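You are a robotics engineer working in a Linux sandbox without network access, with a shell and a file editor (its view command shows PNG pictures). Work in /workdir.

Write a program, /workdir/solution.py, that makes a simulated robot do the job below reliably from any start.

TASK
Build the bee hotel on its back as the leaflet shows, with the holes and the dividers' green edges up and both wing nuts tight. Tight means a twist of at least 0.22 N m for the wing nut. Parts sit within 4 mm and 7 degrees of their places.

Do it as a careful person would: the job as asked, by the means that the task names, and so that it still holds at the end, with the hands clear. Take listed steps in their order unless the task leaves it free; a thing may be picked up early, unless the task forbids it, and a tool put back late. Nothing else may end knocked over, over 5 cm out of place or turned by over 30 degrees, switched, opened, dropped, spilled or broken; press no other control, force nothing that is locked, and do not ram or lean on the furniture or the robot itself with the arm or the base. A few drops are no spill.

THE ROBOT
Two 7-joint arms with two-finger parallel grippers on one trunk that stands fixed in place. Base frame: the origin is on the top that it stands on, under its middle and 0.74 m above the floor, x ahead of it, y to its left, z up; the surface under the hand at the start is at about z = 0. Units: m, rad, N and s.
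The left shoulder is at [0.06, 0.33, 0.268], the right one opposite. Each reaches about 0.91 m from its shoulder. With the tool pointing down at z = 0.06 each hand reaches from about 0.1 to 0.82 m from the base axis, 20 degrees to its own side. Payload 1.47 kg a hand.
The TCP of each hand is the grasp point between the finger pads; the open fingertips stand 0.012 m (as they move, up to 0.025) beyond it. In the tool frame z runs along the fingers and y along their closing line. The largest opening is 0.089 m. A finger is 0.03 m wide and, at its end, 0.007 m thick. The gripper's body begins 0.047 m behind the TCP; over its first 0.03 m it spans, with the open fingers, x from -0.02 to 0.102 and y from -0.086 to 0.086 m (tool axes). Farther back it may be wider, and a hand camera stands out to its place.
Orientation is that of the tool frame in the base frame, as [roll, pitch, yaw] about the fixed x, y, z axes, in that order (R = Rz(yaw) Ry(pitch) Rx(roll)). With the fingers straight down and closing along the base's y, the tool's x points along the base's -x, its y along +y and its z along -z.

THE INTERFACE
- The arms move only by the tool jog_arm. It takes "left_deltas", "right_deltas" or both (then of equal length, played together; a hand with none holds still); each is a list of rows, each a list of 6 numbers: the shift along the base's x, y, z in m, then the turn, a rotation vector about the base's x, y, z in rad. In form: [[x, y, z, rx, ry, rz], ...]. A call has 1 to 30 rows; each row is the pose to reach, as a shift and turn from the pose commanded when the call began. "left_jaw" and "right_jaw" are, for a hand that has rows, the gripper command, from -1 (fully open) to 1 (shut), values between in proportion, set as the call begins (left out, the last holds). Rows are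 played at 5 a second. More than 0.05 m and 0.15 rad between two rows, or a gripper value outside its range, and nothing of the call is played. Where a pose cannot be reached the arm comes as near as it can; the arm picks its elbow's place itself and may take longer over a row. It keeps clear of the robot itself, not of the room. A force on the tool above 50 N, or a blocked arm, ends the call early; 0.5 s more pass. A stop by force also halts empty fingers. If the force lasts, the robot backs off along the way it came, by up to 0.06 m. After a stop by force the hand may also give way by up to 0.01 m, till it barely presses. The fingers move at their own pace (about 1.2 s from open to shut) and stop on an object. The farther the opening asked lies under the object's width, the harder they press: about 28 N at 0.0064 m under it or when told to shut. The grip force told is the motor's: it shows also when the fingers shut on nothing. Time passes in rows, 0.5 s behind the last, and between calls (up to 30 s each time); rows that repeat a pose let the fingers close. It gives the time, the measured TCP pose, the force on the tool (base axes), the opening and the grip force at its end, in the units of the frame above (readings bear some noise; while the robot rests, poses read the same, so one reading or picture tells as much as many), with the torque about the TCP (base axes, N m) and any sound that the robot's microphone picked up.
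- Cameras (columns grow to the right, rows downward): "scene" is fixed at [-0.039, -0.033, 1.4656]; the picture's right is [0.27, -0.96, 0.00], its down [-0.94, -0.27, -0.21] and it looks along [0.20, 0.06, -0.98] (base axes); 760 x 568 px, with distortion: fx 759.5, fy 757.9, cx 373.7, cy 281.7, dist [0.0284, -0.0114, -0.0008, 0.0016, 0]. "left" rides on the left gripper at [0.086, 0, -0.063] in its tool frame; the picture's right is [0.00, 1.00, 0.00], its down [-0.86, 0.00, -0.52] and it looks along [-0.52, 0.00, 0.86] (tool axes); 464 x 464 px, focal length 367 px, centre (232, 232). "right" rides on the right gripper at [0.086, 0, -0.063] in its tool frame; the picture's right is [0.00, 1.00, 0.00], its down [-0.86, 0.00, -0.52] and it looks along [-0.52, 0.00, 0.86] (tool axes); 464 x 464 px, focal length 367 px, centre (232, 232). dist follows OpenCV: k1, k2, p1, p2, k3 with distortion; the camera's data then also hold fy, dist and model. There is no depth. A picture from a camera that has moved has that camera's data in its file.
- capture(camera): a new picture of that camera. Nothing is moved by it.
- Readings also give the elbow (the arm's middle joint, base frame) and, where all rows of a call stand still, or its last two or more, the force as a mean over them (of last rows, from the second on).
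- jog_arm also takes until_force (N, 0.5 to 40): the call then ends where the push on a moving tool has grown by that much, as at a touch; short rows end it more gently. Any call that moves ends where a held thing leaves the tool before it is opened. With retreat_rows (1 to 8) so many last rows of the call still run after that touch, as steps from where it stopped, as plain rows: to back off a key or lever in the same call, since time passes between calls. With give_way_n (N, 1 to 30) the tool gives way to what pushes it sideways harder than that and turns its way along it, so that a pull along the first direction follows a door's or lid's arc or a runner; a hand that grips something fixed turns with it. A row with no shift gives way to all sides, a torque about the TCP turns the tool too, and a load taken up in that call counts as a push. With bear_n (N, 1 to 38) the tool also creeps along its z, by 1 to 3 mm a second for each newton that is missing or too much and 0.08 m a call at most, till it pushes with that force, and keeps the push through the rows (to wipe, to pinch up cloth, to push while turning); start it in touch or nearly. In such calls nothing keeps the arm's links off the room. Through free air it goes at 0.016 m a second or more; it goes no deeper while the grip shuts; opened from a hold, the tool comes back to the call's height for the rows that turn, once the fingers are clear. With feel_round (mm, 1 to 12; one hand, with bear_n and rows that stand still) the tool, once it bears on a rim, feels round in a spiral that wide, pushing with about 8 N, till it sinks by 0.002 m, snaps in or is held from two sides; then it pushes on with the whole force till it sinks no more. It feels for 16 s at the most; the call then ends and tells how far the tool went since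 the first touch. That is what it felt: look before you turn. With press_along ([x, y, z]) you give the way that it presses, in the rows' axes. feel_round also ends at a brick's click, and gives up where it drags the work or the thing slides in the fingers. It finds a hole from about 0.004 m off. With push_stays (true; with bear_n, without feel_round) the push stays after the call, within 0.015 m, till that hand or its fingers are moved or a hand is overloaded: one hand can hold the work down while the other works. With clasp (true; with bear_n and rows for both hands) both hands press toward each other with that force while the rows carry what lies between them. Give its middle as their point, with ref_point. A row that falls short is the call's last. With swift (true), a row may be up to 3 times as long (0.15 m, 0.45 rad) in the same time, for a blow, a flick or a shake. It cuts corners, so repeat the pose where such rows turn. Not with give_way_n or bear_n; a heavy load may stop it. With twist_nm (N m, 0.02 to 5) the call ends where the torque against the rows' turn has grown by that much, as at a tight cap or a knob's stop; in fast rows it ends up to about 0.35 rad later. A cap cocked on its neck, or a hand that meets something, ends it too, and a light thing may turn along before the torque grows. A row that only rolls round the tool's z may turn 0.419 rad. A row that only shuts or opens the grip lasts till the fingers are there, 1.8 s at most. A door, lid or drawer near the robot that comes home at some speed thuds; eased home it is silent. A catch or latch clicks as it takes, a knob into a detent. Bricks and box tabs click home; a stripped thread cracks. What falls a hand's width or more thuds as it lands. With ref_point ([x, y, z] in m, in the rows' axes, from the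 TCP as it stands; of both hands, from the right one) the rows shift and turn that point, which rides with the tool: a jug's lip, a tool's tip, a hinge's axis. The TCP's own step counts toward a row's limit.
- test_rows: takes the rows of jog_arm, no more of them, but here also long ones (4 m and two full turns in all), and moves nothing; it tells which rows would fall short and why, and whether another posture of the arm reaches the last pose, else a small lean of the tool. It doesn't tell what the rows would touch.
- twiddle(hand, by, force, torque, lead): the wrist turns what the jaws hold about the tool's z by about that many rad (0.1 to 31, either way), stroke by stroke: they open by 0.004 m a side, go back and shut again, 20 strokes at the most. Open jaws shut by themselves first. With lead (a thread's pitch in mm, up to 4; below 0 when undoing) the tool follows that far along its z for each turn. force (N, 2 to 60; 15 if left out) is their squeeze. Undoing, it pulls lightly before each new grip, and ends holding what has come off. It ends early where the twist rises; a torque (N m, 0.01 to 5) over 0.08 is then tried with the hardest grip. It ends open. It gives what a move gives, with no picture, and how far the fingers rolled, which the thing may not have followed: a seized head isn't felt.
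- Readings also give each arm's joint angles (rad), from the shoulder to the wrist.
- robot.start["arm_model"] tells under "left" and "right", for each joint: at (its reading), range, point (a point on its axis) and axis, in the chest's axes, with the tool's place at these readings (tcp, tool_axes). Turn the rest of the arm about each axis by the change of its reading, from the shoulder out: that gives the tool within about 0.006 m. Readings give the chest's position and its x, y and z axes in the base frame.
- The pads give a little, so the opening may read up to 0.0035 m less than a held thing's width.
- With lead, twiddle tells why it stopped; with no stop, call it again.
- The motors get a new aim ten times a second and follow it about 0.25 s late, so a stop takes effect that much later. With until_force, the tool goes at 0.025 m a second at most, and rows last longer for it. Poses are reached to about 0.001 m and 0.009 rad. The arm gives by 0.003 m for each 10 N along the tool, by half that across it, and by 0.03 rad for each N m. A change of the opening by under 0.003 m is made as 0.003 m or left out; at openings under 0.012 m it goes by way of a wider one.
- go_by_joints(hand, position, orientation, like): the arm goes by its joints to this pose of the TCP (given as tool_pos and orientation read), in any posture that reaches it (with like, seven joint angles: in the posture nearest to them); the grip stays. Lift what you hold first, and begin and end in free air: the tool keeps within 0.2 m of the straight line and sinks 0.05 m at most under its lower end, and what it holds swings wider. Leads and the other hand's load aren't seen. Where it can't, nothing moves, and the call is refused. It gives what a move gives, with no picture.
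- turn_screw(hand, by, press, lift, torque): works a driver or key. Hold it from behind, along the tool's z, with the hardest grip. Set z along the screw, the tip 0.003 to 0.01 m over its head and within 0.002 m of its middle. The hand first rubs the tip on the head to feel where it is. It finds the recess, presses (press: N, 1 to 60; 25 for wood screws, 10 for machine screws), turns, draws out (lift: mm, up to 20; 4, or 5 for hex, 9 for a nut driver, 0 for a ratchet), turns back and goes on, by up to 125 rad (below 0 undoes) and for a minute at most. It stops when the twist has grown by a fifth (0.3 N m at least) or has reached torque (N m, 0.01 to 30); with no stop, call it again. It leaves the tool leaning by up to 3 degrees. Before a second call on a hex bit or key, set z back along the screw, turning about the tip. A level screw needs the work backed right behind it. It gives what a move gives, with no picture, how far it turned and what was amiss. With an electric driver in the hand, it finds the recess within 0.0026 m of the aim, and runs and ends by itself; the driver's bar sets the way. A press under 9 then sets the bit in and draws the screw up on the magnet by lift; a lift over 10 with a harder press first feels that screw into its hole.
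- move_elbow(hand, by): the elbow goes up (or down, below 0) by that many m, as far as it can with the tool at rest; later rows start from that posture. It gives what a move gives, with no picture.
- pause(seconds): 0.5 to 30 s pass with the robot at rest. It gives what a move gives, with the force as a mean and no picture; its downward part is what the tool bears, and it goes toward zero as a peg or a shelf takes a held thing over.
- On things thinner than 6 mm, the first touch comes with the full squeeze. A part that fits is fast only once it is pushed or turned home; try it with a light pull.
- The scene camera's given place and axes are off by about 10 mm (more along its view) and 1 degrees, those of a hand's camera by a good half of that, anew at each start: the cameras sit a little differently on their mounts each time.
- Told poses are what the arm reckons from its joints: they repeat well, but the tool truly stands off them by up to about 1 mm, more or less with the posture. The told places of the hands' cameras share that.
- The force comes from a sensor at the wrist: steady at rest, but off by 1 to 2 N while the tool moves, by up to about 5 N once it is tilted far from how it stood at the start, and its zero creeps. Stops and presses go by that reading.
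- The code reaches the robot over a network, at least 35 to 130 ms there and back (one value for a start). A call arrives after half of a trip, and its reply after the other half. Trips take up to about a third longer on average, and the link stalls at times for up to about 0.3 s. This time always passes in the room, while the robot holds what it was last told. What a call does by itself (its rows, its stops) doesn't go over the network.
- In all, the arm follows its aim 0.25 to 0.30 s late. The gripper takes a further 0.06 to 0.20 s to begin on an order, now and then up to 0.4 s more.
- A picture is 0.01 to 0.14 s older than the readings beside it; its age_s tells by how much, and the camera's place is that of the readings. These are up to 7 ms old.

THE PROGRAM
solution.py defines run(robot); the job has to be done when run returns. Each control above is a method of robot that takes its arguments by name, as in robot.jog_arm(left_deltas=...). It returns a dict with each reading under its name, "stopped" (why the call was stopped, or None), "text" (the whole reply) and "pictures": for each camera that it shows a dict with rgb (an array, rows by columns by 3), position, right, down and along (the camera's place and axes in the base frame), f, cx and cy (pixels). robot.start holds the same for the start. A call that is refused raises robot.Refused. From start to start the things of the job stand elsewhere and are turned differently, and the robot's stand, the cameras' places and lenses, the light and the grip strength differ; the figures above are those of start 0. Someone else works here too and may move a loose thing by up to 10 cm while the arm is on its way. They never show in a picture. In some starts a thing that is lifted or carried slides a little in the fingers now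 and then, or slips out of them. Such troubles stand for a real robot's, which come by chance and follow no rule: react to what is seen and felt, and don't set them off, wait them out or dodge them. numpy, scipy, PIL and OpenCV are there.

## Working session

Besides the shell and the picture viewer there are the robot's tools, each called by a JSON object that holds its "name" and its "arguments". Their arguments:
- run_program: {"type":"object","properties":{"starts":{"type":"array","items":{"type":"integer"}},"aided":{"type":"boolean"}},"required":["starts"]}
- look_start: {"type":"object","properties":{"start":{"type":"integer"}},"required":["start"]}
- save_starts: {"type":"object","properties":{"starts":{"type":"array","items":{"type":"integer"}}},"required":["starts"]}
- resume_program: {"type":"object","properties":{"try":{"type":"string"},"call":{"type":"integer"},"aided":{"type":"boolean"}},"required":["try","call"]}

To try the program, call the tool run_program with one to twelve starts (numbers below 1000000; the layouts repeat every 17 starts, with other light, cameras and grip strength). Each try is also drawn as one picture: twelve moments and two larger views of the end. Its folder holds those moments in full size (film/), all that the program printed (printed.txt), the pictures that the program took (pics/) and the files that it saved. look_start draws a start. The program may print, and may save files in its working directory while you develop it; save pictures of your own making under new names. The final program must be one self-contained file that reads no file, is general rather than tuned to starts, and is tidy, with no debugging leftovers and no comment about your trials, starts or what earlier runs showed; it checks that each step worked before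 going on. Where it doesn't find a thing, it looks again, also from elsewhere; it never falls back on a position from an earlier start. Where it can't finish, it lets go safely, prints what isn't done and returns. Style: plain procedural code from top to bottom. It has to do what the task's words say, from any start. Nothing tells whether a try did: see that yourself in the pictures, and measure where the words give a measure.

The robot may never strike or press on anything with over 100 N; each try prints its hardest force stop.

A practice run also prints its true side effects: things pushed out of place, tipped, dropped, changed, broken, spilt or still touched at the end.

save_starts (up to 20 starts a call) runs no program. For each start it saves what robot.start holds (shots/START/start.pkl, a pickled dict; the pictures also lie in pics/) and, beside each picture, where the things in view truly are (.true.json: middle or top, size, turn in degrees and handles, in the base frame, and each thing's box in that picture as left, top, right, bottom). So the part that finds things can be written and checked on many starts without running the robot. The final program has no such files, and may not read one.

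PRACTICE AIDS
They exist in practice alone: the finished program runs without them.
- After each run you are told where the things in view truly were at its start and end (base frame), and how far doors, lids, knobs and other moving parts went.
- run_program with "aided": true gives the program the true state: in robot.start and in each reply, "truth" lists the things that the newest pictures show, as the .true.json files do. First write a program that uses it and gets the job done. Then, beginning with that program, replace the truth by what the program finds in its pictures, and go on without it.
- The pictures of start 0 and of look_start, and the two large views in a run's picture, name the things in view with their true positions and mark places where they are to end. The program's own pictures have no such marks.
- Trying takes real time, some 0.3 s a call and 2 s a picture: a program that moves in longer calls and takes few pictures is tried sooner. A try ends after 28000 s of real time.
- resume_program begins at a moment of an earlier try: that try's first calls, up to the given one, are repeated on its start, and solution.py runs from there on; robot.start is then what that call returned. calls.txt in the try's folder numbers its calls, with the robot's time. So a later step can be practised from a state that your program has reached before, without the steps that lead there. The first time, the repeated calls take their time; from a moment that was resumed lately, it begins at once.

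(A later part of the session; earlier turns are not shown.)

```bash
cd /workdir && sed -n 1,520p solution.py
```

```text
"""Build the bee hotel: dividers, blocks, logs, cane bundles, mesh guard and two wing nuts.

Lengths are in metres and angles in radians. A pose is a 4 x 4 matrix in the base frame.
"""
import cv2
import numpy as np
from scipy.optimize import least_squares
from scipy.spatial.transform import Rotation

PI = np.pi
MM = 0.001
HANDS = ('left', 'right')
SHOULDER = {'left': np.array([0.06, 0.33, 0.268]), 'right': np.array([0.06, -0.33, 0.268])}
SIDE = {'left': 1, 'right': -1}
OTHER = {'left': 'right', 'right': 'left'}
FULL_OPENING = 0.0888
CAMERA = np.array([[0, -0.855931, -0.51709, 0.0862], [1, 0, 0, 0], [0, -0.51709, 0.855931, -0.0625], [0, 0, 0, 1]])

state = {}


class Trouble(Exception):
    """A step didn't work out."""


class Refusal(Trouble):
    """The robot didn't take a call."""


class Lost(Trouble):
    """There is no use in trying again."""


# ---------------------------------------------------------------- poses

def wrap(angle, period=2 * PI):
    return (angle + period / 2) % period - period / 2


def norm(v):
    return float(np.linalg.norm(v))


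def rigid(position=(0, 0, 0), turn=(0, 0, 0)):
    pose = np.eye(4)
    pose[:3, :3] = Rotation.from_rotvec(turn).as_matrix()
    pose[:3, 3] = position
    return pose


def flat(x, y, yaw, z=0.0):
    return rigid((x, y, z), (0, 0, yaw))


def inverse(pose):
    return np.linalg.inv(pose)


def apply(pose, points):
    return np.asarray(points) @ pose[:3, :3].T + pose[:3, 3]


def yaw_of(pose):
    return float(np.arctan2(pose[1, 0], pose[0, 0]))


def turn_of(pose):
    return Rotation.from_matrix(pose[:3, :3]).as_rotvec()


def shifted(pose, shift):
    return rigid(shift) @ pose


def at_height(pose, z):
    return shifted(pose, (0, 0, z - pose[2, 3]))


def tool_pose(position, heading, tilt=0.0):
    """Fingers down with the camera on the heading's side; a tilt swings the fingers that way."""
    return rigid(position, (0, 0, heading)) @ rigid(turn=(PI, 0, 0)) @ rigid(turn=(0, tilt, 0))


def lean_and_heading(pose):
    """Split a tool's orientation into a lean from the vertical and a heading."""
    axis = np.cross([0, 0, -1.0], pose[:3, 2])
    lean = axis * np.arctan2(norm(axis), -pose[2, 2]) / max(norm(axis), 1e-9)
    return lean, yaw_of(rigid(turn=-lean) @ pose)


def azimuth(hand, position):
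    return float(np.arctan2(position[1] - SHOULDER[hand][1], position[0] - SHOULDER[hand][0]))


def radius(hand, position):
    return norm(np.asarray(position)[:2] - SHOULDER[hand][:2])


# ---------------------------------------------------------------- the parts' shapes (given in mm)

def prism(outline, bottom, top):
    """A convex upright solid as planes; inside, every plane gives a value below zero."""
    outline = np.array(outline, float) * MM
    along = np.roll(outline, -1, 0) - outline
    normals = np.c_[along[:, 1], -along[:, 0]] / np.linalg.norm(along, axis=1)[:, None]
    normals *= np.sign(np.sum(normals * (outline - outline.mean(0)), 1))[:, None]
    sides = np.c_[normals, np.zeros(len(normals)), -np.sum(normals * outline, 1)]
    return np.vstack([sides, [0, 0, 1, -top * MM], [0, 0, -1, bottom * MM]])


def rectangle(x0, x1, y0, y1):
    return [(x0, y0), (x1, y0), (x1, y1), (x0, y1)]


def circle(x, y, r, count=16):
    return [(x + r * np.cos(a), y + r * np.sin(a)) for a in np.arange(count) * 2 * PI / count]


def ring(r, count):
    return circle(0, 0, r, count)


def box(x0, x1, y0, y1, z0, z1):
    return prism(rectangle(x0, x1, y0, y1), z0, z1)


def loop(outline, z):
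    return [((*a, z), (*b, z)) for a, b in zip(outline, outline[1:] + outline[:1])]


def uprights(outline, z0, z1):
    return [((*a, z0), (*a, z1)) for a in outline]


def make_shape(solids, lines, spacing=3.0):
    """Solids that hide things, and points with tangents along the edges that show in a picture."""
    points, tangents = [], []
    for a, b in np.array(lines, float):
        count = max(1, int(norm(b - a) / spacing))
        points.append(a + np.outer((np.arange(count) + 0.5) / count, b - a))
        tangents.append(np.tile((b - a) / norm(b - a), (count, 1)))
    return {'solids': solids, 'points': np.vstack(points) * MM, 'tangents': np.vstack(tangents)}


def placed(solids, pose):
    return [planes @ inverse(pose) for planes in solids]


def fingertip(width):
    """How far the fingers reach beyond the TCP; they swing on links as they shut."""
    return -0.0298 + np.sqrt(0.055 ** 2 - (width / 2 - 0.009) ** 2)


def finger_solids(width):
    half, tip = width / 2 / MM, fingertip(width) / MM
    return [box(-17.5, 17.5, s * (half - 1.0), s * (half + thick), tip - 90, end)
            for s in (1, -1) for thick, end in ((11, tip + 1.5), (34, tip - 22))]


RIM, FLOOR, STUD_X, STUD_TOP = 74 * MM, 8 * MM, 104 * MM, 105 * MM


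def case_shape(inner_edges):
    """The case on its back. Its origin is on the table under the middle of the cells; y points to the roof."""
    rim = rectangle(-92.9, 92.9, -64.7, 64.7)
    solids = [box(-92.9, 92.9, 53, 64.7, 0, 74.4), box(-92.9, 92.9, -64.7, -53, 0, 74.4),
              prism([(-93, 65), (93, 65), (0, 117)], 0, 70.4)]
    lines = loop(rim, 74.4) + loop([(92.9, 57), rim[1], rim[0], (-92.9, 57)], 0)[:3] + uprights(rim[:2], 3, 71)
    lines += loop(circle(0, 87.5, 8.8, 20), 70.4)
    for s in (1, -1):
        post = rectangle(s * 92.9, s * 114.9, -13.9, 13.9)
        roof = [(0, 127.5), (s * 110.2, 65.8), (s * 105.8, 57.8), (0, 117)]
        solids += [box(s * 81, s * 92.9, -64.7, 64.7, 0, 74.4), prism(post, 0, 80.2), prism(roof, 0, 82.1),
                   prism(circle(s * 104, 0, 3.3, 8), 0, 104.4)]
        lines += loop(post, 80.2) + uprights(post[1:3], 3, 77) + loop(circle(s * 104, 0, 3.3, 10), 104.4)
        lines += loop(roof, 82.1)[:3] + loop(roof, 0)[:2] + uprights(roof[1:3], 3, 80)
        lines.append(((s * 5, 114.2, 70.4), (s * 85, 69.4, 70.4)))
        if inner_edges:
            lines += [((a, s * 53, 73.8), (b, s * 53, 73.8)) for a, b in ((-77, -34), (-22, 22), (34, 77))]
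            lines += [((s * 81.1, a, 73.8), (s * 81.1, b, 73.8)) for a, b in ((-49, -6), (6, 49))]
            lines += uprights([(s * 81.1, 4.1), (s * 81.1, -4.1)] + [(x, s * 53) for x in (-32, -23.7, 23.7, 32)], 20, 68)
    return make_shape(solids, lines)


def fingers_shape(width):
    """The lower and the far edge of each finger pad, in the tool's frame."""
    tip = fingertip(width) / MM - 0.9
    return make_shape([], [edge for y in (width / 2 / MM, -width / 2 / MM) for edge in
                           (((-11, y, tip), (11, y, tip)), ((-14.5, y, tip - 3), (-14.5, y, tip - 17)))], 1.0)


def divider_shape(strips):
    """The green strips on top; their short ends count several times."""
    outlines = [loop(rectangle(a, b, -3.05, 3.05), 66) for a, b in strips]
    return make_shape([], [edge for outline in outlines for edge in outline[0::2] + 4 * outline[1::2]], 1.5)


def flat_divider_shape(half, slots):
    """A divider on its face, with its green edge toward y."""
    outlines = [rectangle(-half, half, -33, 33)] + slots
    lines = [edge for outline in outlines for edge in loop(outline, 6)] + [((-half, 29, 6), (half, 29, 6))]
    return make_shape([], lines)


def insert_shape(centres, r):
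    """The holes in the top; the outer edges are rounded and show less exactly."""
    return make_shape([], [edge for x, y in centres for edge in loop(circle(x, y, r, 8), 65)])


def joined(*shapes):
    return {'solids': [solid for shape in shapes for solid in shape['solids']],
            **{key: np.vstack([shape[key] for shape in shapes]) for key in ('points', 'tangents')}}


def plain_shape(outline, levels=(0, 65)):
    """An insert by its outer edges; a round one has none along its sides."""
    lines = [edge for z in levels for edge in loop(outline, z)] + (uprights(outline, 2, 63) if len(outline) == 4 else [])
    return make_shape([prism(outline, 0, 65)], lines, 2.0)


def lying_shape(outline):
    """An insert on its side, with its holes toward x. From above, a round one is bounded by its flanks."""
    shape = plain_shape(outline)
    if len(outline) > 4:
        flanks = uprights([(0, 23.5), (0, -23.5)], 2, 63)
        shape = make_shape([prism(ring(21, 16), 0, 65)], loop(outline, 65) + loop(outline, 0) + flanks, 2.0)
    return moved_shape(shape, LYING_INSERT)


def guard_shape():
    solids = [box(-115, 115, -10, 10, 5, 17.5)]
    lines = loop(BAR, 19.5) + loop(FRAME, 5.5) + loop(WINDOW, 5.5)
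    for s in (1, -1):
        solids += [box(-91, 91, s * 54, s * 65, 0, 5.5), box(s * 81.5, s * 91, -65, 65, 0, 5.5)]
        lines += 2 * loop(circle(s * 104, 0, 4.7, 12), 18)
    return make_shape(solids, lines)


def nut_side_shape():
    """The outline of a wing nut's wings, which lie along x."""
    lines = [((s * a[0], 1, a[1]), (s * b[0], 1, b[1])) for s in (1, -1) for a, b in zip(WING, WING[1:])]
    return make_shape([prism(ring(6.3, 12), 0, 11)], lines, 1.0)


def nut_top_shape():
    """What shines on a wing nut from above: the top of its hub and the tops of its wings."""
    lines = loop(ring(6.92, 24), 10) + loop(ring(4.21, 16), 10)
    for s in (1, -1):
        lines += [((s * 11, y, 19.8), (s * 16, y, 20.4)) for y in (1.47, -1.47)]
        lines += [((s * 17.9, -1.4, 19), (s * 17.9, 1.4, 19))]
    return make_shape([], lines, 1.0)


def nut_base_shape():
    """What shines on a wing nut that balances on its wings: its base and the roots of the wings."""
    lines = loop(ring(8.3, 24), 21) + loop(ring(3.7, 16), 21)
    for s in (1, -1):
        lines += 2 * [((s * 9, y, 18), (s * 13, y, 16.6)) for y in (1.47, -1.47)]
    return make_shape([prism(ring(7.5, 12), 15, 20.5)], lines, 1.0)


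def moved_shape(shape, pose):
    return {'solids': placed(shape['solids'], pose), 'points': apply(pose, shape['points']),
            'tangents': shape['tangents'] @ pose[:3, :3].T}


EMPTY_CASE, FILLED_CASE = case_shape(True), case_shape(False)
POSTS = [prism(circle(x, y, r, 12), 0, z) for x, y, r, z in
         ((0, 0, 62, 90), (0, 0, 35, 900), (60, 330, 64, 15), (60, 330, 50, 300), (60, -330, 64, 15), (60, -330, 50, 300))]
BAR, FRAME, WINDOW = rectangle(-115, 115, -10, 10), rectangle(-91, 91, -65, 65), rectangle(-81.4, 81.4, -53.7, 53.7)
LONG_STRIPS, SHORT_STRIPS = [(-84.2, -33.3), (-22.8, 22.8), (33.3, 84.2)], [(-56, 56)]
PLATES = {'long divider': (84.2, [rectangle(x - 3.2, x + 3.2, 0, 33) for x in (-28, 28)]),
          'short divider': (56, [rectangle(-3.2, 3.2, -33, 0)])}
ROUND, SQUARE = ring(23.5, 16), rectangle(-23.5, 23.5, -23.5, 23.5)
OUTLINES = {'block': SQUARE, 'log': ROUND, 'cane bundle': ROUND}
LYING_INSERT = rigid((-32.5 * MM, 0, 23.5 * MM), (0, PI / 2, 0))
BLOCK_HOLES = [(x, y) for x in (-13.45, 0, 13.45) for y in (-13.45, 0, 13.45)]
LOG_HOLES = [(0, 0)] + ring(12.17, 6)
CANES = [(0, 0)] + ring(9.37, 6) + ring(18.53, 12)
WING = [(8.6, 3.0), (13.1, 4.4), (18.9, 13.3), (18.3, 19.3), (16, 21.1), (11, 20.4), (7, 12.5)]
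LYING_NUTS = {name: rigid((0, 0, height * MM), turn) @ rigid((0, 10.5 * MM, 0), (PI / 2, 0, 0)) for name, height, turn in
              (('lying nut', 8, (0, 0, 0)), ('nut on both wings', 6.5, (0.56, 0, 0)),
               ('nut on its left wing', 8, (0, 0.35, 0)), ('nut on its right wing', 8, (0, -0.35, 0)))}
ROOF = [(0, 128.5), (111, 66), (105, 57), (0, 116), (-105, 57), (-111, 66)]
NUT_OUTLINE = np.array([(s * x, 0, z) for s in (1, -1) for x, z in ([(8, 0)] + WING)[::s]]) * MM


def kind_of(shape, size, period, channel, level, pixel, turns, pattern, least, foot=0, bulk=None):
    """size: length, width and height. period: the turn after which it looks the same. foot: the height it stands at.
    pattern: outlines, seen from above at the given level, with the value that the channel has inside them.
    least: the match of the pattern and the share of edges from which on it counts as seen."""
    x, y, z = size[0] / 2, size[1] / 2, size[2]
    hull = make_shape([], loop(rectangle(-x, x, -y, y), 0) + loop(rectangle(-x, x, -y, y), z), 10)['points']
    return {'shape': shape, 'hull': hull, 'height': z * MM, 'period': period, 'channel': channel, 'level': level * MM,
            'pixel': pixel, 'turns': turns, 'pattern': pattern, 'least': least, 'foot': foot * MM,
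            'bulk': [box(-x, x, -y, y, 0, z)] if bulk is None else bulk}


def holes(centres, r, value=0):
    return [(circle(x, y, r), value) for x, y in centres]


KINDS = {
    'case': kind_of(FILLED_CASE, (230, 130, 105), 2 * PI, 'red', 78, 4, 60,
                    [(rectangle(-125, 125, -65, 145), 0), (ROOF, 1)], (0.6, 0.7),
                    bulk=FILLED_CASE['solids'] + [box(-93, 93, -65, 65, 0, 74)]),
    'leaflet': kind_of(None, (430, 210, 275), 2 * PI, 'paper', 0, 5, 120,
                       [(rectangle(-240, 240, -30, 20), 0), (rectangle(-213, 213, 0, 20), 1)], (0.6, 0),
                       bulk=[np.vstack([box(-215, 215, -5, 210, 0, 275), [0, -0.81, 0.587, -0.008]])]),
    'guard': kind_of(guard_shape(), (230, 130, 20), PI, 'green', 9, 3, 36,
                     [(rectangle(-125, 125, -78, 78), 0), (FRAME, 1), (WINDOW, 0), (BAR, 1)], (0.65, 0.6),
                     bulk=guard_shape()['solids'] + [prism(BAR, 5, 20)]),
    'long divider': kind_of(divider_shape(LONG_STRIPS), (168, 6, 66), PI, 'green', 66, 2, 72,
                            [(rectangle(-100, 100, -13, 13), 0)] + [(rectangle(*s, -4, 4), 1) for s in LONG_STRIPS],
                            (0.83, 0.6), foot=6),
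    'short divider': kind_of(divider_shape(SHORT_STRIPS), (112, 6, 66), PI, 'green', 66, 2, 72,
                             [(rectangle(-84, 84, -13, 13), 0), (rectangle(-56, 56, -4, 4), 1)], (0.86, 0.6), foot=6),
    **{'flat ' + name: kind_of(flat_divider_shape(half, slots), (2 * half, 66, 6), 2 * PI, 'wood', 6, 2.5, 72,
                               [(rectangle(-half - 12, half + 12, -45, 45), 0), (rectangle(-half, half, -33, 29), 1)]
                               + [(slot, 0) for slot in slots], (0.6, 0.8))
       for name, (half, slots) in PLATES.items()},
    'block': kind_of(insert_shape(BLOCK_HOLES, 3.47), (47, 47, 65), PI / 2, 'light', 65, 1.25, 12,
                     [(ring(22.8, 24), 1)] + holes(BLOCK_HOLES, 3.5), (0.6, 0.87)),
    'log': kind_of(insert_shape(LOG_HOLES, 3.78), (40, 40, 65), PI / 3, 'light', 65, 1.25, 8,
                   [(ring(24, 24), 0), (ring(21.3, 24), 1)] + holes(LOG_HOLES, 3.8), (0.6, 0.87),
                   bulk=[prism(ROUND, 0, 65)]),
    'cane bundle': kind_of(insert_shape(CANES, 3.09), (40, 40, 65), PI / 3, 'light', 65, 1.25, 12,
                           [(ring(22, 24), 0.5)] + holes(CANES, 4.7, 1) + holes(CANES, 3), (0.45, 0.87),
                           bulk=[prism(ROUND, 0, 65)]),
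    'standing nut': kind_of(nut_top_shape(), (38, 16, 21), PI, 'metal', 10, 1.0, 1,
                            [(ring(11, 24), 0), (ring(6.9, 24), 1), (ring(4.2, 24), 0)], (0.5, 0.75)),
    'upturned nut': kind_of(nut_base_shape(), (38, 16, 21), PI, 'metal', 21, 1.0, 1,
                            [(ring(12, 24), 0), (ring(8.3, 24), 1), (ring(3.7, 24), 0)], (0.6, 0.85)),
    **{name: kind_of(moved_shape(nut_side_shape(), rest), (38, 22, 16), 2 * PI, 'metal', 8, 1.5, 30,
                     [(ring(27, 24), 0), (apply(rest, NUT_OUTLINE)[:, :2] / MM, 1)], (0.6, 0.85))
       for name, rest in LYING_NUTS.items()},
    **{'lying ' + name: kind_of(lying_shape(outline), (65, 47, 47), PI, 'wood', 35, 2.5, 24,
                                [(rectangle(-45, 45, -36, 36), 0), (rectangle(-34, 34, -25, 25), 1)], (0.55, 0.58))
       for name, outline in OUTLINES.items()},
    **{'upturned ' + name: kind_of(plain_shape(outline), (47, 47, 65), PI / 2, 'wood', 55, 2.5, 12 if name == 'block' else 1,
                                   [(np.multiply(outline, 1.55), 0), (np.multiply(outline, 1.06), 1)], (0.55, 0.58),
                                   bulk=[prism(outline, 0, 65)])
       for name, outline in (('block', SQUARE), ('log', ROUND))},
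}
DIVIDERS, INSERTS = ('long divider', 'short divider'), ('block', 'log', 'cane bundle')
LYING_INSERTS, UPTURNED_INSERTS = ('lying block', 'lying log', 'lying cane bundle'), ('upturned block', 'upturned log')
FLAT_DIVIDERS = ('flat long divider', 'flat short divider')
FALLEN_INSERTS = LYING_INSERTS + UPTURNED_INSERTS
NUTS = ('standing nut', 'upturned nut', *LYING_NUTS)
FAMILIES = (NUTS, INSERTS + FALLEN_INSERTS)
RESTS = {**LYING_NUTS, **{name: LYING_INSERT for name in LYING_INSERTS},
         **{name: rigid((0, -33 * MM, 3 * MM), (-PI / 2, 0, 0)) for name in FLAT_DIVIDERS},
         **{name: rigid((0, 0, KINDS[name]['height']), (PI, 0, 0)) for name in KINDS if 'upturned' in name}}
ATTITUDES = {name: tuple(other for other in KINDS if other.endswith(name)) for name in ('guard',) + DIVIDERS + INSERTS}
ATTITUDES['standing nut'] = NUTS


# ---------------------------------------------------------------- pictures

def make_view(picture, hand, tool, width):
    """A hand's picture with the tool's pose; the camera's axes are told more finely than the tool's."""
    left, _, right = np.linalg.svd(np.array([picture['right'], picture['down'], picture['along']]).T)
    tool = rigid(tool[:3, 3])
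    tool[:3, :3] = left @ right @ CAMERA[:3, :3].T
    image = cv2.GaussianBlur(picture['rgb'].astype(np.float32), (0, 0), 0.6)
    return {'image': image, 'hand': hand, 'tool': tool, 'width': width,
            'focal': picture['f'], 'centre': np.array([picture['cx'], picture['cy']]) - 0.5}


def camera_of(view):
    return view['tool'] @ state['mount'][view['hand']]


def project(view, points, camera=None):
    seen = apply(inverse(camera_of(view) if camera is None else camera), points)
    return view['centre'] + view['focal'] * seen[..., :2] / np.maximum(seen[..., 2:], 0.005)


def pixel_rays(view, pixels):
    camera = camera_of(view)
    pixels = (np.asarray(pixels, float) - view['centre']) / view['focal']
    return camera[:3, 3], np.concatenate([pixels, np.ones_like(pixels[..., :1])], -1) @ camera[:3, :3].T


def on_level(view, pixels, z):
    origin, rays = pixel_rays(view, pixels)
    return origin + rays * (z - origin[2]) / np.minimum(rays[..., 2:], -0.02)


def sample(image, pixels):
    pixels = np.asarray(pixels, np.float32)
    return cv2.remap(image, pixels[..., 0], pixels[..., 1], cv2.INTER_LINEAR, borderMode=cv2.BORDER_REPLICATE)


def hidden(origin, points, solids):
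    """Which points lie behind one of the solids, as seen from the origin."""
    result = np.zeros(len(points), bool)
    for planes in solids:
        height = planes[:, :3] @ origin + planes[:, 3] + 0.2 * MM
        slope = (points - origin) @ planes[:, :3].T
        share = -height / np.where(np.abs(slope) < 1e-12, 1e-12, slope)
        enter = np.max(np.where(slope <= -1e-12, share, 0), 1)
        leave = np.min(np.where(slope > -1e-12, share, 1), 1)
        result |= enter < leave
    return result


def in_sight(view, points, solids=(), border=3):
    pixels = project(view, points)
    size = np.array(view['image'].shape[1::-1])
    fingers = placed(finger_solids(view['width']), view['tool']) if view['width'] is not None else []
    inside = np.all((pixels > border) & (pixels < size - 1 - border), 1)
    return inside & ~hidden(camera_of(view)[:3, 3], points, fingers + list(solids))


# ---------------------------------------------------------------- fitting shapes to edges

def edge_profiles(view, shape, pose, span, blockers):
    """Edge strength across each visible edge of the shape, in half pixels up to span to both sides."""
    points = apply(pose, shape['points'])
    keep = in_sight(view, points, placed(shape['solids'], pose) + list(blockers))
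    pixels = project(view, points)
    along = project(view, apply(pose, shape['points'] + shape['tangents'] * MM)) - pixels
    length = np.linalg.norm(along, axis=1)
    keep &= length > 0.3 * np.median(length)
    if keep.sum() < 4:
        return None
    pixels, along = pixels[keep], along[keep] / length[keep, None]
    across = along[:, ::-1] * [1, -1]
    offsets = np.arange(-2 * span - 2, 2 * span + 3) / 2
    grid = pixels[:, None] + across[:, None] * offsets[None, :, None]
    colours = sum(sample(view['image'], grid + along[:, None] * s) for s in (-1, 0, 1)) / 3
    strength = np.linalg.norm(colours[:, 2:] - colours[:, :-2], axis=2)
    return {'view': view, 'index': np.flatnonzero(keep), 'points': shape['points'][keep], 'pixels': pixels,
            'across': across, 'offsets': offsets[1:-1], 'strength': strength}


def pick_edges(profile, span):
    """Take the strong edge nearest to where each point is expected."""
    strength, offsets = profile['strength'], profile['offsets'][1:-1]
    before, here, after = strength[:, :-2], strength[:, 1:-1], strength[:, 2:]
    merit = np.where((here >= before) & (here > after), here, 0) * np.exp(-(offsets / span) ** 2)
    rows, best = np.arange(len(here)), merit.argmax(1)
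    before, here, after = before[rows, best], here[rows, best], after[rows, best]
    profile['miss'] = offsets[best] + 0.25 * (after - before) / np.maximum(2 * here - before - after, 1e-6)
    profile['weight'] = np.clip((here - 3) / 15, 0, 1) * (merit[rows, best] > 0)
    profile['target'] = np.sum(profile['pixels'] * profile['across'], 1) + profile['miss']
    return profile


def edge_misses(profile, pose, camera=None):
    pixels = project(profile['view'], apply(pose, profile['points']), camera)
    return np.sum(pixels * profile['across'], 1) - profile['target']


def robust_step(misses, weights, scales, softness):
    """One robust least-squares solution; scales hold each unknown near zero."""
    count = len(scales)
    start = misses(np.zeros(count))
    slopes = np.stack([(misses(step * 1e-5) - start) / 1e-5 for step in np.eye(count)], 1)
    change = np.zeros(count)
    for _ in range(8):
        weight = weights / (1 + ((start + slopes @ change) / softness) ** 2) ** 2
        normal = slopes.T @ (slopes * weight[:, None]) + np.diag(1 / np.asarray(scales) ** 2)
        change = -np.linalg.solve(normal, slopes.T @ (weight * start))
    return change


def nudged(pose, axes, amounts):
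    """The pose shifted along (0 to 2) and turned about (3 to 5) its own axes."""
    change = np.zeros(6)
    change[list(axes)] = amounts
    return pose @ rigid(change[:3], change[3:])


def search_pose(view, shape, pose, ranges, blockers=()):
    """Try a grid of small changes, given as {axis: (reach, step)}, and keep the one whose edges match best."""
    outline = edge_profiles(view, shape, pose, 0, blockers)
    if outline is None:
        return pose
    steps = [np.arange(-round(reach / step), round(reach / step) + 1) * step for reach, step in ranges.values()]
    grid = np.zeros((np.prod([len(step) for step in steps]), 6))
    grid[:, list(ranges)] = np.stack(np.meshgrid(*steps), -1).reshape(-1, len(ranges))
    dx, dy = (cv2.Sobel(view['image'], cv2.CV_32F, *order) / 8 for order in ((1, 0), (0, 1)))
    power = np.sum(dx * dx + dy * dy, 2) + 1e-6
    weight = np.tanh(np.maximum(np.sqrt(power) - 3, 0) / 20) / power
    directions = np.dstack([np.sum(dx * dx - dy * dy, 2) * weight, np.sum(2 * dx * dy, 2) * weight])
    step_in_pixels = ranges[0][1] * view['focal'] / norm(apply(pose, outline['points'].mean(0)) - camera_of(view)[:3, 3])
    directions = cv2.GaussianBlur(directions.astype(np.float32), (0, 0), max(0.8, 0.5 * step_in_pixels))
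    x, y = outline['across'].T
    wanted, scores = np.c_[x * x - y * y, 2 * x * y], []
    for part in np.array_split(grid, len(grid) // 500 + 1):
        points = outline['points'] @ Rotation.from_rotvec(part[:, 3:]).as_matrix().transpose(0, 2, 1) + part[:, None, :3]
        scores.append(np.sum(sample(directions, project(view, apply(pose, points))) * wanted, (1, 2)))
    offset = np.sum((grid[:, list(ranges)] / [reach for reach, _ in ranges.values()]) ** 2, 1)
    return nudged(pose, range(6), grid[np.argmax(np.concatenate(scores) - 0.01 * offset)])


def fit_pose(view, shape, pose, axes, blockers=(), spans=(3, 2, 2), firm=()):
    """Refine the pose along the given axes, and a little along the firm ones. Also returns the share of points
    that lie on an edge."""
    scales = [0.004 if a < 3 else 0.08 for a in axes] + [0.0001 if a < 3 else 0.001 for a in firm]
    axes, share = list(axes) + list(firm), 0.0
    for span in spans:
        profile = edge_profiles(view, shape, pose, span, blockers)
        if profile is None:
            return pose, 0.0
        weights = pick_edges(profile, span)['weight']
        change = robust_step(lambda change: edge_misses(profile, nudged(pose, axes, change)), weights, scales, span * 0.7)
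        pose = nudged(pose, axes, change)
        share = float(np.sum(weights * (np.abs(edge_misses(profile, pose)) < 1.0)) / max(len(weights), 20))
    return pose, share


def calibrate_camera(views, case):
    """Find where the camera truly sits on its hand, from views of the case and of the open fingers."""
    if len(views) < 3:
        raise Trouble('the case cannot be seen from enough sides')
    hand = views[0]['hand']
    state['mount'][hand] = CAMERA
```

{"name": "run_program", "arguments": {"starts": [133,134,135,136,137,138,139,140,141,142,143,144], "aided": false}}

```text
start 133: the program ran to its end; ended at 1012 s after 638 calls; force stops 0; side effects: none; picture: runs/056_start133/film.png
truly, at the start (base frame, m): hotel case middle [0.383, -0.103, 0.053], turned 75.0 degrees; long divider middle [0.318, 0.2, 0.039], turned -90.0 degrees; short divider middle [0.242, 0.2, 0.039], turned -90.0 degrees; short divider middle [0.28, 0.2, 0.039], turned -90.0 degrees; drilled block middle [0.132, -0.129, 0.033], turned -65.0 degrees; drilled block middle [0.322, -0.291, 0.033], turned -153.0 degrees; drilled log middle [0.269, -0.43, 0.033], turned 175.0 degrees; drilled log middle [0.495, -0.374, 0.033], turned 44.0 degrees; cane bundle middle [0.195, -0.225, 0.033], turned 99.0 degrees; cane bundle middle [0.514, -0.475, 0.033], turned 70.0 degrees; mesh guard middle [0.433, 0.22, 0.01], turned -82.0 degrees; wing nut middle [0.336, -0.378, 0.008], turned 132.0 degrees; wing nut middle [0.381, -0.481, 0.008], turned -58.0 degrees; leaflet middle [0.664, -0.078, 0.133], turned -94.0 degrees
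truly, at the end (base frame, m): hotel case middle [0.385, -0.107, 0.053], turned 76.0 degrees; long divider middle [0.415, -0.115, 0.041], turned -104.0 degrees; short divider middle [0.422, -0.088, 0.041], turned 166.0 degrees; short divider middle [0.408, -0.142, 0.041], turned -14.0 degrees; drilled block middle [0.455, -0.068, 0.041], turned -104.0 degrees; drilled block middle [0.375, -0.163, 0.041], turned 166.0 degrees; drilled log middle [0.402, -0.053, 0.041], turned -99.0 degrees; drilled log middle [0.429, -0.176, 0.041], turned 71.0 degrees; cane bundle middle [0.442, -0.123, 0.041], turned 69.0 degrees; cane bundle middle [0.388, -0.108, 0.041], turned 136.0 degrees; mesh guard middle [0.416, -0.116, 0.086], turned -104.0 degrees; wing nut middle [0.44, -0.014, 0.106], turned 49.0 degrees; wing nut middle [0.39, -0.216, 0.106], turned 142.0 degrees

start 134: the program ran to its end; ended at 909 s after 551 calls; force stops 0; side effects: none; picture: runs/056_start134/film.png
truly, at the start (base frame, m): hotel case middle [0.312, 0.042, 0.053], turned -176.0 degrees; long divider middle [0.268, 0.3, 0.039], turned -90.0 degrees; short divider middle [0.192, 0.3, 0.039], turned -90.0 degrees; short divider middle [0.23, 0.3, 0.039], turned -90.0 degrees; drilled block middle [0.228, -0.353, 0.033], turned 57.0 degrees; drilled block middle [0.344, -0.155, 0.033], turned -79.0 degrees; drilled log middle [0.419, -0.106, 0.033], turned 90.0 degrees; drilled log middle [0.136, -0.16, 0.033], turned 180.0 degrees; cane bundle middle [0.407, -0.302, 0.033], turned -172.0 degrees; cane bundle middle [0.314, -0.275, 0.033], turned 9.0 degrees; mesh guard middle [0.396, 0.321, 0.01], turned 95.0 degrees; wing nut middle [0.263, -0.181, 0.008],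 turned -51.0 degrees; wing nut middle [0.11, 0.087, 0.008], turned 160.0 degrees; leaflet middle [0.609, 0.143, 0.133], turned -92.0 degrees
truly, at the end (base frame, m): hotel case middle [0.312, 0.043, 0.053], turned -176.0 degrees; long divider middle [0.31, 0.074, 0.041], turned -176.0 degrees; short divider middle [0.281, 0.071, 0.041], turned 94.0 degrees; short divider middle [0.338, 0.075, 0.041], turned 94.0 degrees; drilled block middle [0.367, 0.049, 0.041], turned 94.0 degrees; drilled block middle [0.253, 0.098, 0.041], turned 3.0 degrees; drilled log middle [0.364, 0.105, 0.041], turned 58.0 degrees; drilled log middle [0.254, 0.041, 0.041], turned -108.0 degrees; cane bundle middle [0.309, 0.046, 0.041], turned -117.0 degrees; cane bundle middle [0.307, 0.101, 0.041], turned 63.0 degrees; mesh guard middle [0.31, 0.073, 0.086], turned -176.0 degrees; wing nut middle [0.413, 0.081, 0.106], turned -113.0 degrees; wing nut middle [0.206, 0.067, 0.106], turned 97.0 degrees

start 135: the program ran to its end; ended at 924 s after 560 calls; force stops 0; side effects: none; picture: runs/056_start135/film.png
truly, at the start (base frame, m): hotel case middle [0.225, -0.045, 0.053], turned -58.0 degrees; long divider middle [0.318, 0.25, 0.039], turned -90.0 degrees; short divider middle [0.242, 0.25, 0.039], turned -90.0 degrees; short divider middle [0.28, 0.25, 0.039], turned -90.0 degrees; drilled block middle [0.439, -0.009, 0.033], turned -56.0 degrees; drilled block middle [0.171, -0.263, 0.033], turned 50.0 degrees; drilled log middle [0.472, -0.179, 0.033], turned 104.0 degrees; drilled log middle [0.488, -0.312, 0.033], turned 91.0 degrees; cane bundle middle [0.393, -0.388, 0.033], turned 171.0 degrees; cane bundle middle [0.388, -0.245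, 0.033], turned 49.0 degrees; mesh guard middle [0.563, 0.295, 0.01], turned 2.0 degrees; wing nut middle [0.461, -0.074, 0.008], turned -19.0 degrees; wing nut middle [0.288, -0.296, 0.008], turned 64.0 degrees; leaflet middle [0.656, -0.043, 0.133], turned -90.0 degrees
truly, at the end (base frame, m): hotel case middle [0.225, -0.045, 0.053], turned -58.0 degrees; long divider middle [0.198, -0.061, 0.041], turned -59.0 degrees; short divider middle [0.184, -0.038, 0.041], turned 32.0 degrees; short divider middle [0.213, -0.085, 0.041], turned -149.0 degrees; drilled block middle [0.204, -0.123, 0.041], turned -58.0 degrees; drilled block middle [0.194, 0.002, 0.041], turned 121.0 degrees; drilled log middle [0.253, -0.094, 0.041], turned 58.0 degrees; drilled log middle [0.145, -0.028, 0.041], turned -178.0 degrees; cane bundle middle [0.222, -0.048, 0.041], turned -118.0 degrees; cane bundle middle [0.174, -0.078, 0.041], turned 64.0 degrees; mesh guard middle [0.198, -0.062, 0.086], turned -58.0 degrees; wing nut middle [0.253, -0.15, 0.106], turned 123.0 degrees; wing nut middle [0.144, 0.027, 0.106], turned 7.0 degrees

start 136: the program ran to its end; ended at 905 s after 570 calls; force stops 0; side effects: none; picture: runs/056_start136/film.png
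truly, at the start (base frame, m): hotel case middle [0.408, 0.051, 0.053], turned -87.0 degrees; long divider middle [0.318, 0.35, 0.039], turned -90.0 degrees; short divider middle [0.242, 0.35, 0.039], turned -90.0 degrees; short divider middle [0.28, 0.35, 0.039], turned -90.0 degrees; drilled block middle [0.203, 0.121, 0.033], turned 138.0 degrees; drilled block middle [0.512, -0.115, 0.033], turned -31.0 degrees; drilled log middle [0.254, -0.283, 0.033], turned -4.0 degrees; drilled log middle [0.364, -0.208, 0.033], turned -82.0 degrees; cane bundle middle [0.272, -0.195, 0.033], turned 85.0 degrees; cane bundle middle [0.147, -0.131, 0.033], turned -136.0 degrees; mesh guard middle [0.45, 0.432, 0.01], turned 97.0 degrees; wing nut middle [0.217, -0.047, 0.008], turned -136.0 degrees; wing nut middle [0.312, -0.359, 0.008], turned 93.0 degrees; leaflet middle [0.659, 0.16, 0.133], turned -88.0 degrees
truly, at the end (base frame, m): hotel case middle [0.408, 0.051, 0.053], turned -88.0 degrees; long divider middle [0.377, 0.05, 0.041], turned -87.0 degrees; short divider middle [0.379, 0.022, 0.041], turned -178.0 degrees; short divider middle [0.376, 0.078, 0.041], turned -177.0 degrees; drilled block middle [0.353, -0.007, 0.041], turned 93.0 degrees; drilled block middle [0.404, 0.107, 0.041], turned 2.0 degrees; drilled log middle [0.408, -0.004, 0.041], turned 92.0 degrees; drilled log middle [0.346, 0.104, 0.041], turned -28.0 degrees; cane bundle middle [0.404, 0.051, 0.041], turned 85.0 degrees; cane bundle middle [0.349, 0.048, 0.041], turned -155.0 degrees; mesh guard middle [0.377, 0.049, 0.086], turned -88.0 degrees; wing nut middle [0.373, 0.154, 0.106], turned -113.0 degrees; wing nut middle [0.382, -0.054, 0.106], turned 157.0 degrees

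start 137: the program ran to its end; ended at 908 s after 549 calls; force stops 0; side effects: none; picture: runs/056_start137/film.png
truly, at the start (base frame, m): hotel case middle [0.353, 0.007, 0.053], turned -101.0 degrees; long divider middle [0.268, 0.3, 0.039], turned -90.0 degrees; short divider middle [0.192, 0.3, 0.039], turned -90.0 degrees; short divider middle [0.23, 0.3, 0.039], turned -90.0 degrees; drilled block middle [0.294, -0.214, 0.033], turned 20.0 degrees; drilled block middle [0.171, 0.084, 0.033], turned 130.0 degrees; drilled log middle [0.173, -0.223, 0.033], turned 126.0 degrees; drilled log middle [0.193, -0.377, 0.033], turned -101.0 degrees; cane bundle middle [0.412, -0.383, 0.033], turned 145.0 degrees; cane bundle middle [0.374, -0.248, 0.033], turned -110.0 degrees; mesh guard middle [0.497, 0.399, 0.01], turned -63.0 degrees; wing nut middle [0.076, 0.191, 0.008], turned -145.0 degrees; wing nut middle [0.164, 0.018, 0.008], turned -158.0 degrees; leaflet middle [0.593, 0.01, 0.133], turned -92.0 degrees
truly, at the end (base frame, m): hotel case middle [0.353, 0.004, 0.053], turned -102.0 degrees; long divider middle [0.322, 0.01, 0.041], turned -102.0 degrees; short divider middle [0.317, -0.018, 0.041], turned 168.0 degrees; short divider middle [0.327, 0.038, 0.041], turned 168.0 degrees; drilled block middle [0.284, -0.038, 0.041], turned -11.0 degrees; drilled block middle [0.362, 0.06, 0.041], turned 78.0 degrees; drilled log middle [0.338, -0.051, 0.041], turned 83.0 degrees; drilled log middle [0.307, 0.069, 0.041], turned -42.0 degrees; cane bundle middle [0.349, 0.005, 0.041], turned -166.0 degrees; cane bundle middle [0.296, 0.015, 0.041], turned -46.0 degrees; mesh guard middle [0.321, 0.009, 0.086], turned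 -102.0 degrees; wing nut middle [0.301, -0.092, 0.106], turned 143.0 degrees; wing nut middle [0.343, 0.112, 0.106], turned -102.0 degrees

start 138: the program ran to its end; ended at 1666 s after 1086 calls; force stops 0; side effects: none; picture: runs/056_start138/film.png
truly, at the start (base frame, m): hotel case middle [0.361, -0.081, 0.053], turned -92.0 degrees; long divider middle [0.318, 0.15, 0.039], turned -90.0 degrees; short divider middle [0.242, 0.15, 0.039], turned -90.0 degrees; short divider middle [0.28, 0.15, 0.039], turned -90.0 degrees; drilled block middle [0.39, -0.518, 0.033], turned -117.0 degrees; drilled block middle [0.14, -0.427, 0.033], turned -59.0 degrees; drilled log middle [0.157, -0.05, 0.033], turned 64.0 degrees; drilled log middle [0.408, -0.369, 0.033], turned -149.0 degrees; cane bundle middle [0.2, -0.212, 0.033], turned 39.0 degrees; cane bundle middle [0.386, -0.263, 0.033], turned -154.0 degrees; mesh guard middle [0.434, 0.265, 0.01], turned -87.0 degrees; wing nut middle [0.268, -0.251, 0.008], turned -88.0 degrees; wing nut middle [0.268, -0.346, 0.008], turned -96.0 degrees; leaflet middle [0.646, -0.059, 0.133], turned -89.0 degrees
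truly, at the end (base frame, m): hotel case middle [0.362, -0.078, 0.053], turned -94.0 degrees; long divider middle [0.331, -0.076, 0.041], turned -94.0 degrees; short divider middle [0.33, -0.104, 0.041], turned 176.0 degrees; short divider middle [0.333, -0.048, 0.041], turned -4.0 degrees; drilled block middle [0.299, -0.129, 0.041], turned -4.0 degrees; drilled block middle [0.363, -0.023, 0.041], turned -4.0 degrees; drilled log middle [0.306, -0.019, 0.041], turned 26.0 degrees; drilled log middle [0.354, -0.135, 0.041], turned -90.0 degrees; cane bundle middle [0.359, -0.076, 0.041], turned 90.0 degrees; cane bundle middle [0.304, -0.075, 0.041], turned -157.0 degrees; mesh guard middle [0.331, -0.077, 0.086], turned -94.0 degrees; wing nut middle [0.324, -0.18, 0.106], turned 110.0 degrees; wing nut middle [0.338, 0.028, 0.106], turned -178.0 degrees

start 139: the program ran to its end; ended at 883 s after 544 calls; force stops 0; side effects: none; picture: runs/056_start139/film.png
truly, at the start (base frame, m): hotel case middle [0.4, 0.068, 0.053], turned -82.0 degrees; long divider middle [0.318, 0.35, 0.039], turned -90.0 degrees; short divider middle [0.242, 0.35, 0.039], turned -90.0 degrees; short divider middle [0.28, 0.35, 0.039], turned -90.0 degrees; drilled block middle [0.236, 0.206, 0.033], turned 67.0 degrees; drilled block middle [0.135, -0.197, 0.033], turned 11.0 degrees; drilled log middle [0.238, 0.017, 0.033], turned 19.0 degrees; drilled log middle [0.477, -0.185, 0.033], turned -131.0 degrees; cane bundle middle [0.274, -0.23, 0.033], turned -175.0 degrees; cane bundle middle [0.544, -0.325, 0.033], turned -70.0 degrees; mesh guard middle [0.434, 0.517, 0.01], turned 94.0 degrees; wing nut middle [0.382, -0.34, 0.008], turned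 -129.0 degrees; wing nut middle [0.166, 0.109, 0.008], turned 109.0 degrees; leaflet middle [0.655, 0.2, 0.133], turned -88.0 degrees
truly, at the end (base frame, m): hotel case middle [0.4, 0.068, 0.053], turned -82.0 degrees; long divider middle [0.369, 0.064, 0.041], turned -82.0 degrees; short divider middle [0.365, 0.092, 0.041], turned -172.0 degrees; short divider middle [0.373, 0.036, 0.041], turned -172.0 degrees; drilled block middle [0.35, 0.004, 0.041], turned 97.0 degrees; drilled block middle [0.388, 0.122, 0.041], turned -171.0 degrees; drilled log middle [0.405, 0.012, 0.041], turned 34.0 degrees; drilled log middle [0.333, 0.114, 0.041], turned -77.0 degrees; cane bundle middle [0.341, 0.059, 0.041], turned -147.0 degrees; cane bundle middle [0.396, 0.067, 0.041], turned -17.0 degrees; mesh guard middle [0.369, 0.063, 0.086], turned -82.0 degrees; wing nut middle [0.354, 0.167, 0.106], turned 168.0 degrees; wing nut middle [0.384, -0.039, 0.106], turned 161.0 degrees

start 140: the program ran to its end; ended at 881 s after 553 calls; force stops 0; side effects: none; picture: runs/056_start140/film.png
truly, at the start (base frame, m): hotel case middle [0.387, 0.114, 0.053], turned 158.0 degrees; long divider middle [0.318, 0.35, 0.039], turned -90.0 degrees; short divider middle [0.242, 0.35, 0.039], turned -90.0 degrees; short divider middle [0.28, 0.35, 0.039], turned -90.0 degrees; drilled block middle [0.231, -0.113, 0.033], turned 54.0 degrees; drilled block middle [0.457, -0.075, 0.033], turned -140.0 degrees; drilled log middle [0.407, -0.195, 0.033], turned 75.0 degrees; drilled log middle [0.169, -0.295, 0.033], turned -24.0 degrees; cane bundle middle [0.389, -0.369, 0.033], turned -137.0 degrees; cane bundle middle [0.498, -0.281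, 0.033], turned 142.0 degrees; mesh guard middle [0.496, 0.403, 0.01], turned -98.0 degrees; wing nut middle [0.258, -0.269, 0.008], turned 48.0 degrees; wing nut middle [0.159, 0.037, 0.008], turned -101.0 degrees; leaflet middle [0.648, 0.051, 0.133], turned -90.0 degrees
truly, at the end (base frame, m): hotel case middle [0.387, 0.115, 0.053], turned 158.0 degrees; long divider middle [0.399, 0.144, 0.041], turned 158.0 degrees; short divider middle [0.373, 0.155, 0.041], turned 68.0 degrees; short divider middle [0.425, 0.133, 0.041], turned 68.0 degrees; drilled block middle [0.439, 0.098, 0.041], turned 68.0 degrees; drilled block middle [0.357, 0.191, 0.041], turned -112.0 degrees; drilled log middle [0.461, 0.149, 0.041], turned 103.0 degrees; drilled log middle [0.337, 0.14, 0.041], turned -78.0 degrees; cane bundle middle [0.387, 0.118, 0.041], turned -87.0 degrees; cane bundle middle [0.409, 0.17, 0.041], turned -147.0 degrees; mesh guard middle [0.399, 0.145, 0.086], turned 158.0 degrees; wing nut middle [0.495, 0.105, 0.106], turned 161.0 degrees; wing nut middle [0.302, 0.183, 0.106], turned 43.0 degrees

start 141: the program ran to its end; ended at 1215 s after 778 calls; force stops 0; side effects: none; picture: runs/056_start141/film.png
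truly, at the start (base frame, m): hotel case middle [0.278, 0.126, 0.053], turned -171.0 degrees; long divider middle [0.318, 0.35, 0.039], turned -90.0 degrees; short divider middle [0.242, 0.35, 0.039], turned -90.0 degrees; short divider middle [0.28, 0.35, 0.039], turned -90.0 degrees; drilled block middle [0.317, -0.059, 0.033], turned -163.0 degrees; drilled block middle [0.123, -0.099, 0.033], turned 147.0 degrees; drilled log middle [0.49, 0.11, 0.033], turned 173.0 degrees; drilled log middle [0.316, -0.265, 0.033], turned -174.0 degrees; cane bundle middle [0.437, -0.186, 0.033], turned 48.0 degrees; cane bundle middle [0.469, -0.033, 0.033], turned 85.0 degrees; mesh guard middle [0.56, 0.465, 0.01], turned -148.0 degrees; wing nut middle [0.405, -0.3, 0.008], turned -80.0 degrees; wing nut middle [0.233, -0.361, 0.008], turned 43.0 degrees; leaflet middle [0.671, 0.108, 0.133], turned -92.0 degrees
truly, at the end (base frame, m): hotel case middle [0.278, 0.126, 0.053], turned -170.0 degrees; long divider middle [0.273, 0.156, 0.041], turned -170.0 degrees; short divider middle [0.245, 0.152, 0.041], turned -80.0 degrees; short divider middle [0.3, 0.161, 0.041], turned -80.0 degrees; drilled block middle [0.331, 0.139, 0.041], turned -170.0 degrees; drilled block middle [0.214, 0.173, 0.041], turned 100.0 degrees; drilled log middle [0.222, 0.119, 0.041], turned -105.0 degrees; drilled log middle [0.322, 0.193, 0.041], turned -171.0 degrees; cane bundle middle [0.277, 0.128, 0.041], turned 75.0 degrees; cane bundle middle [0.269, 0.183, 0.041], turned 128.0 degrees; mesh guard middle [0.273, 0.157, 0.086], turned -170.0 degrees; wing nut middle [0.375, 0.174, 0.106], turned -32.0 degrees; wing nut middle [0.17, 0.139, 0.106], turned 15.0 degrees

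start 142: the program ran to its end; ended at 898 s after 552 calls; force stops 0; side effects: none; picture: runs/056_start142/film.png
truly, at the start (base frame, m): hotel case middle [0.22, 0.06, 0.053], turned -13.0 degrees; long divider middle [0.318, 0.35, 0.039], turned -90.0 degrees; short divider middle [0.242, 0.35, 0.039], turned -90.0 degrees; short divider middle [0.28, 0.35, 0.039], turned -90.0 degrees; drilled block middle [0.367, -0.219, 0.033], turned 164.0 degrees; drilled block middle [0.435, -0.058, 0.033], turned 151.0 degrees; drilled log middle [0.252, -0.152, 0.033], turned 151.0 degrees; drilled log middle [0.406, -0.346, 0.033], turned 68.0 degrees; cane bundle middle [0.341, -0.128, 0.033], turned 39.0 degrees; cane bundle middle [0.23, -0.271, 0.033], turned -102.0 degrees; mesh guard middle [0.572, 0.469, 0.01], turned -158.0 degrees; wing nut middle [0.514, -0.225, 0.008], turned -119.0 degrees; leaflet middle [0.656, 0.133, 0.133], turned -91.0 degrees
truly, at the end (base frame, m): hotel case middle [0.219, 0.061, 0.053], turned -13.0 degrees; long divider middle [0.211, 0.03, 0.041], turned -13.0 degrees; short divider middle [0.185, 0.037, 0.041], turned 77.0 degrees; short divider middle [0.239, 0.024, 0.041], turned 77.0 degrees; drilled block middle [0.164, 0.07, 0.041], turned 76.0 degrees; drilled block middle [0.259, -0.01, 0.041], turned 76.0 degrees; drilled log middle [0.273, 0.044, 0.041], turned -128.0 degrees; cane bundle middle [0.205, 0.004, 0.041], turned 46.0 degrees; cane bundle middle [0.219, 0.056, 0.041], turned -78.0 degrees; mesh guard middle [0.211, 0.03, 0.086], turned 167.0 degrees; wing nut middle [0.313, 0.007, 0.106], turned -130.0 degrees

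start 143: the program ran to its end; ended at 993 s after 607 calls; force stops 0; side effects: none; picture: runs/056_start143/film.png
truly, at the start (base frame, m): hotel case middle [0.241, 0.043, 0.053], turned 115.0 degrees; long divider middle [0.318, 0.3, 0.039], turned -90.0 degrees; short divider middle [0.242, 0.3, 0.039], turned -90.0 degrees; short divider middle [0.28, 0.3, 0.039], turned -90.0 degrees; drilled block middle [0.321, -0.368, 0.033], turned -144.0 degrees; drilled block middle [0.411, -0.213, 0.033], turned 118.0 degrees; drilled log middle [0.168, -0.27, 0.033], turned -2.0 degrees; drilled log middle [0.585, -0.311, 0.033], turned 98.0 degrees; cane bundle middle [0.427, -0.139, 0.033], turned 0.0 degrees; cane bundle middle [0.498, 0.082, 0.033], turned 102.0 degrees; mesh guard middle [0.441, 0.354, 0.01], turned -88.0 degrees; wing nut middle [0.467, -0.044, 0.008], turned 151.0 degrees; wing nut middle [0.279, -0.277, 0.008], turned 167.0 degrees; leaflet middle [0.655, 0.01, 0.133], turned -93.0 degrees
truly, at the end (base frame, m): hotel case middle [0.24, 0.042, 0.053], turned 116.0 degrees; long divider middle [0.268, 0.055, 0.041], turned -64.0 degrees; short divider middle [0.255, 0.08, 0.041], turned 27.0 degrees; short divider middle [0.281, 0.03, 0.041], turned -154.0 degrees; drilled block middle [0.269, 0.118, 0.041], turned -63.0 degrees; drilled block middle [0.268, -0.007, 0.041], turned -64.0 degrees; drilled log middle [0.22, 0.093, 0.041], turned 52.0 degrees; drilled log middle [0.319, 0.018, 0.041], turned -179.0 degrees; cane bundle middle [0.244, 0.042, 0.041], turned 55.0 degrees; cane bundle middle [0.294, 0.067, 0.041], turned 112.0 degrees; mesh guard middle [0.269, 0.055, 0.086], turned 116.0 degrees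; wing nut middle [0.222, 0.149, 0.106], turned -34.0 degrees; wing nut middle [0.314, -0.038, 0.106], turned -179.0 degrees

start 144: the program ran to its end; ended at 878 s after 551 calls; force stops 0; side effects: none; picture: runs/056_start144/film.png
truly, at the start (base frame, m): hotel case middle [0.331, 0.152, 0.053], turned -72.0 degrees; long divider middle [0.268, 0.4, 0.039], turned -90.0 degrees; short divider middle [0.192, 0.4, 0.039], turned -90.0 degrees; short divider middle [0.23, 0.4, 0.039], turned -90.0 degrees; drilled block middle [0.35, -0.297, 0.033], turned 173.0 degrees; drilled block middle [0.161, 0.115, 0.033], turned -77.0 degrees; drilled log middle [0.373, -0.128, 0.033], turned 3.0 degrees; drilled log middle [0.405, -0.049, 0.033], turned 105.0 degrees; cane bundle middle [0.263, -0.169, 0.033], turned -80.0 degrees; cane bundle middle [0.187, -0.162, 0.033], turned -120.0 degrees; mesh guard middle [0.506, 0.516, 0.01], turned -163.0 degrees; wing nut middle [0.111, 0.18, 0.008], turned 88.0 degrees; wing nut middle [0.091, 0.104, 0.008], turned 135.0 degrees; leaflet middle [0.589, 0.085, 0.133], turned -85.0 degrees
truly, at the end (base frame, m): hotel case middle [0.331, 0.153, 0.053], turned -73.0 degrees; long divider middle [0.302, 0.144, 0.041], turned -73.0 degrees; short divider middle [0.293, 0.17, 0.041], turned 17.0 degrees; short divider middle [0.309, 0.117, 0.041], turned 17.0 degrees; drilled block middle [0.293, 0.082, 0.041], turned -73.0 degrees; drilled block middle [0.313, 0.204, 0.041], turned 18.0 degrees; drilled log middle [0.259, 0.189, 0.041], turned 42.0 degrees; drilled log middle [0.344, 0.097, 0.041], turned 102.0 degrees; cane bundle middle [0.328, 0.151, 0.041], turned -79.0 degrees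; cane bundle middle [0.274, 0.134, 0.041], turned -133.0 degrees; mesh guard middle [0.301, 0.143, 0.086], turned 107.0 degrees; wing nut middle [0.272, 0.243, 0.106], turned -100.0 degrees; wing nut middle [0.331, 0.044, 0.106], turned 169.0 degrees
```

```bash
cd /workdir; for d in runs/056_start*; do echo "== $d"; cat $d/printed.txt | head -20; done; ls runs/056_start142; grep -n twiddle runs/056_start142/calls.txt | cut -c1-400
```

```text
== runs/056_start133
== runs/056_start134
== runs/056_start135
== runs/056_start136
== runs/056_start137
== runs/056_start138
== runs/056_start139
== runs/056_start140
== runs/056_start141
== runs/056_start142
== runs/056_start143
== runs/056_start144
calls.txt
film
film.png
pics
printed.txt
solution.py
```

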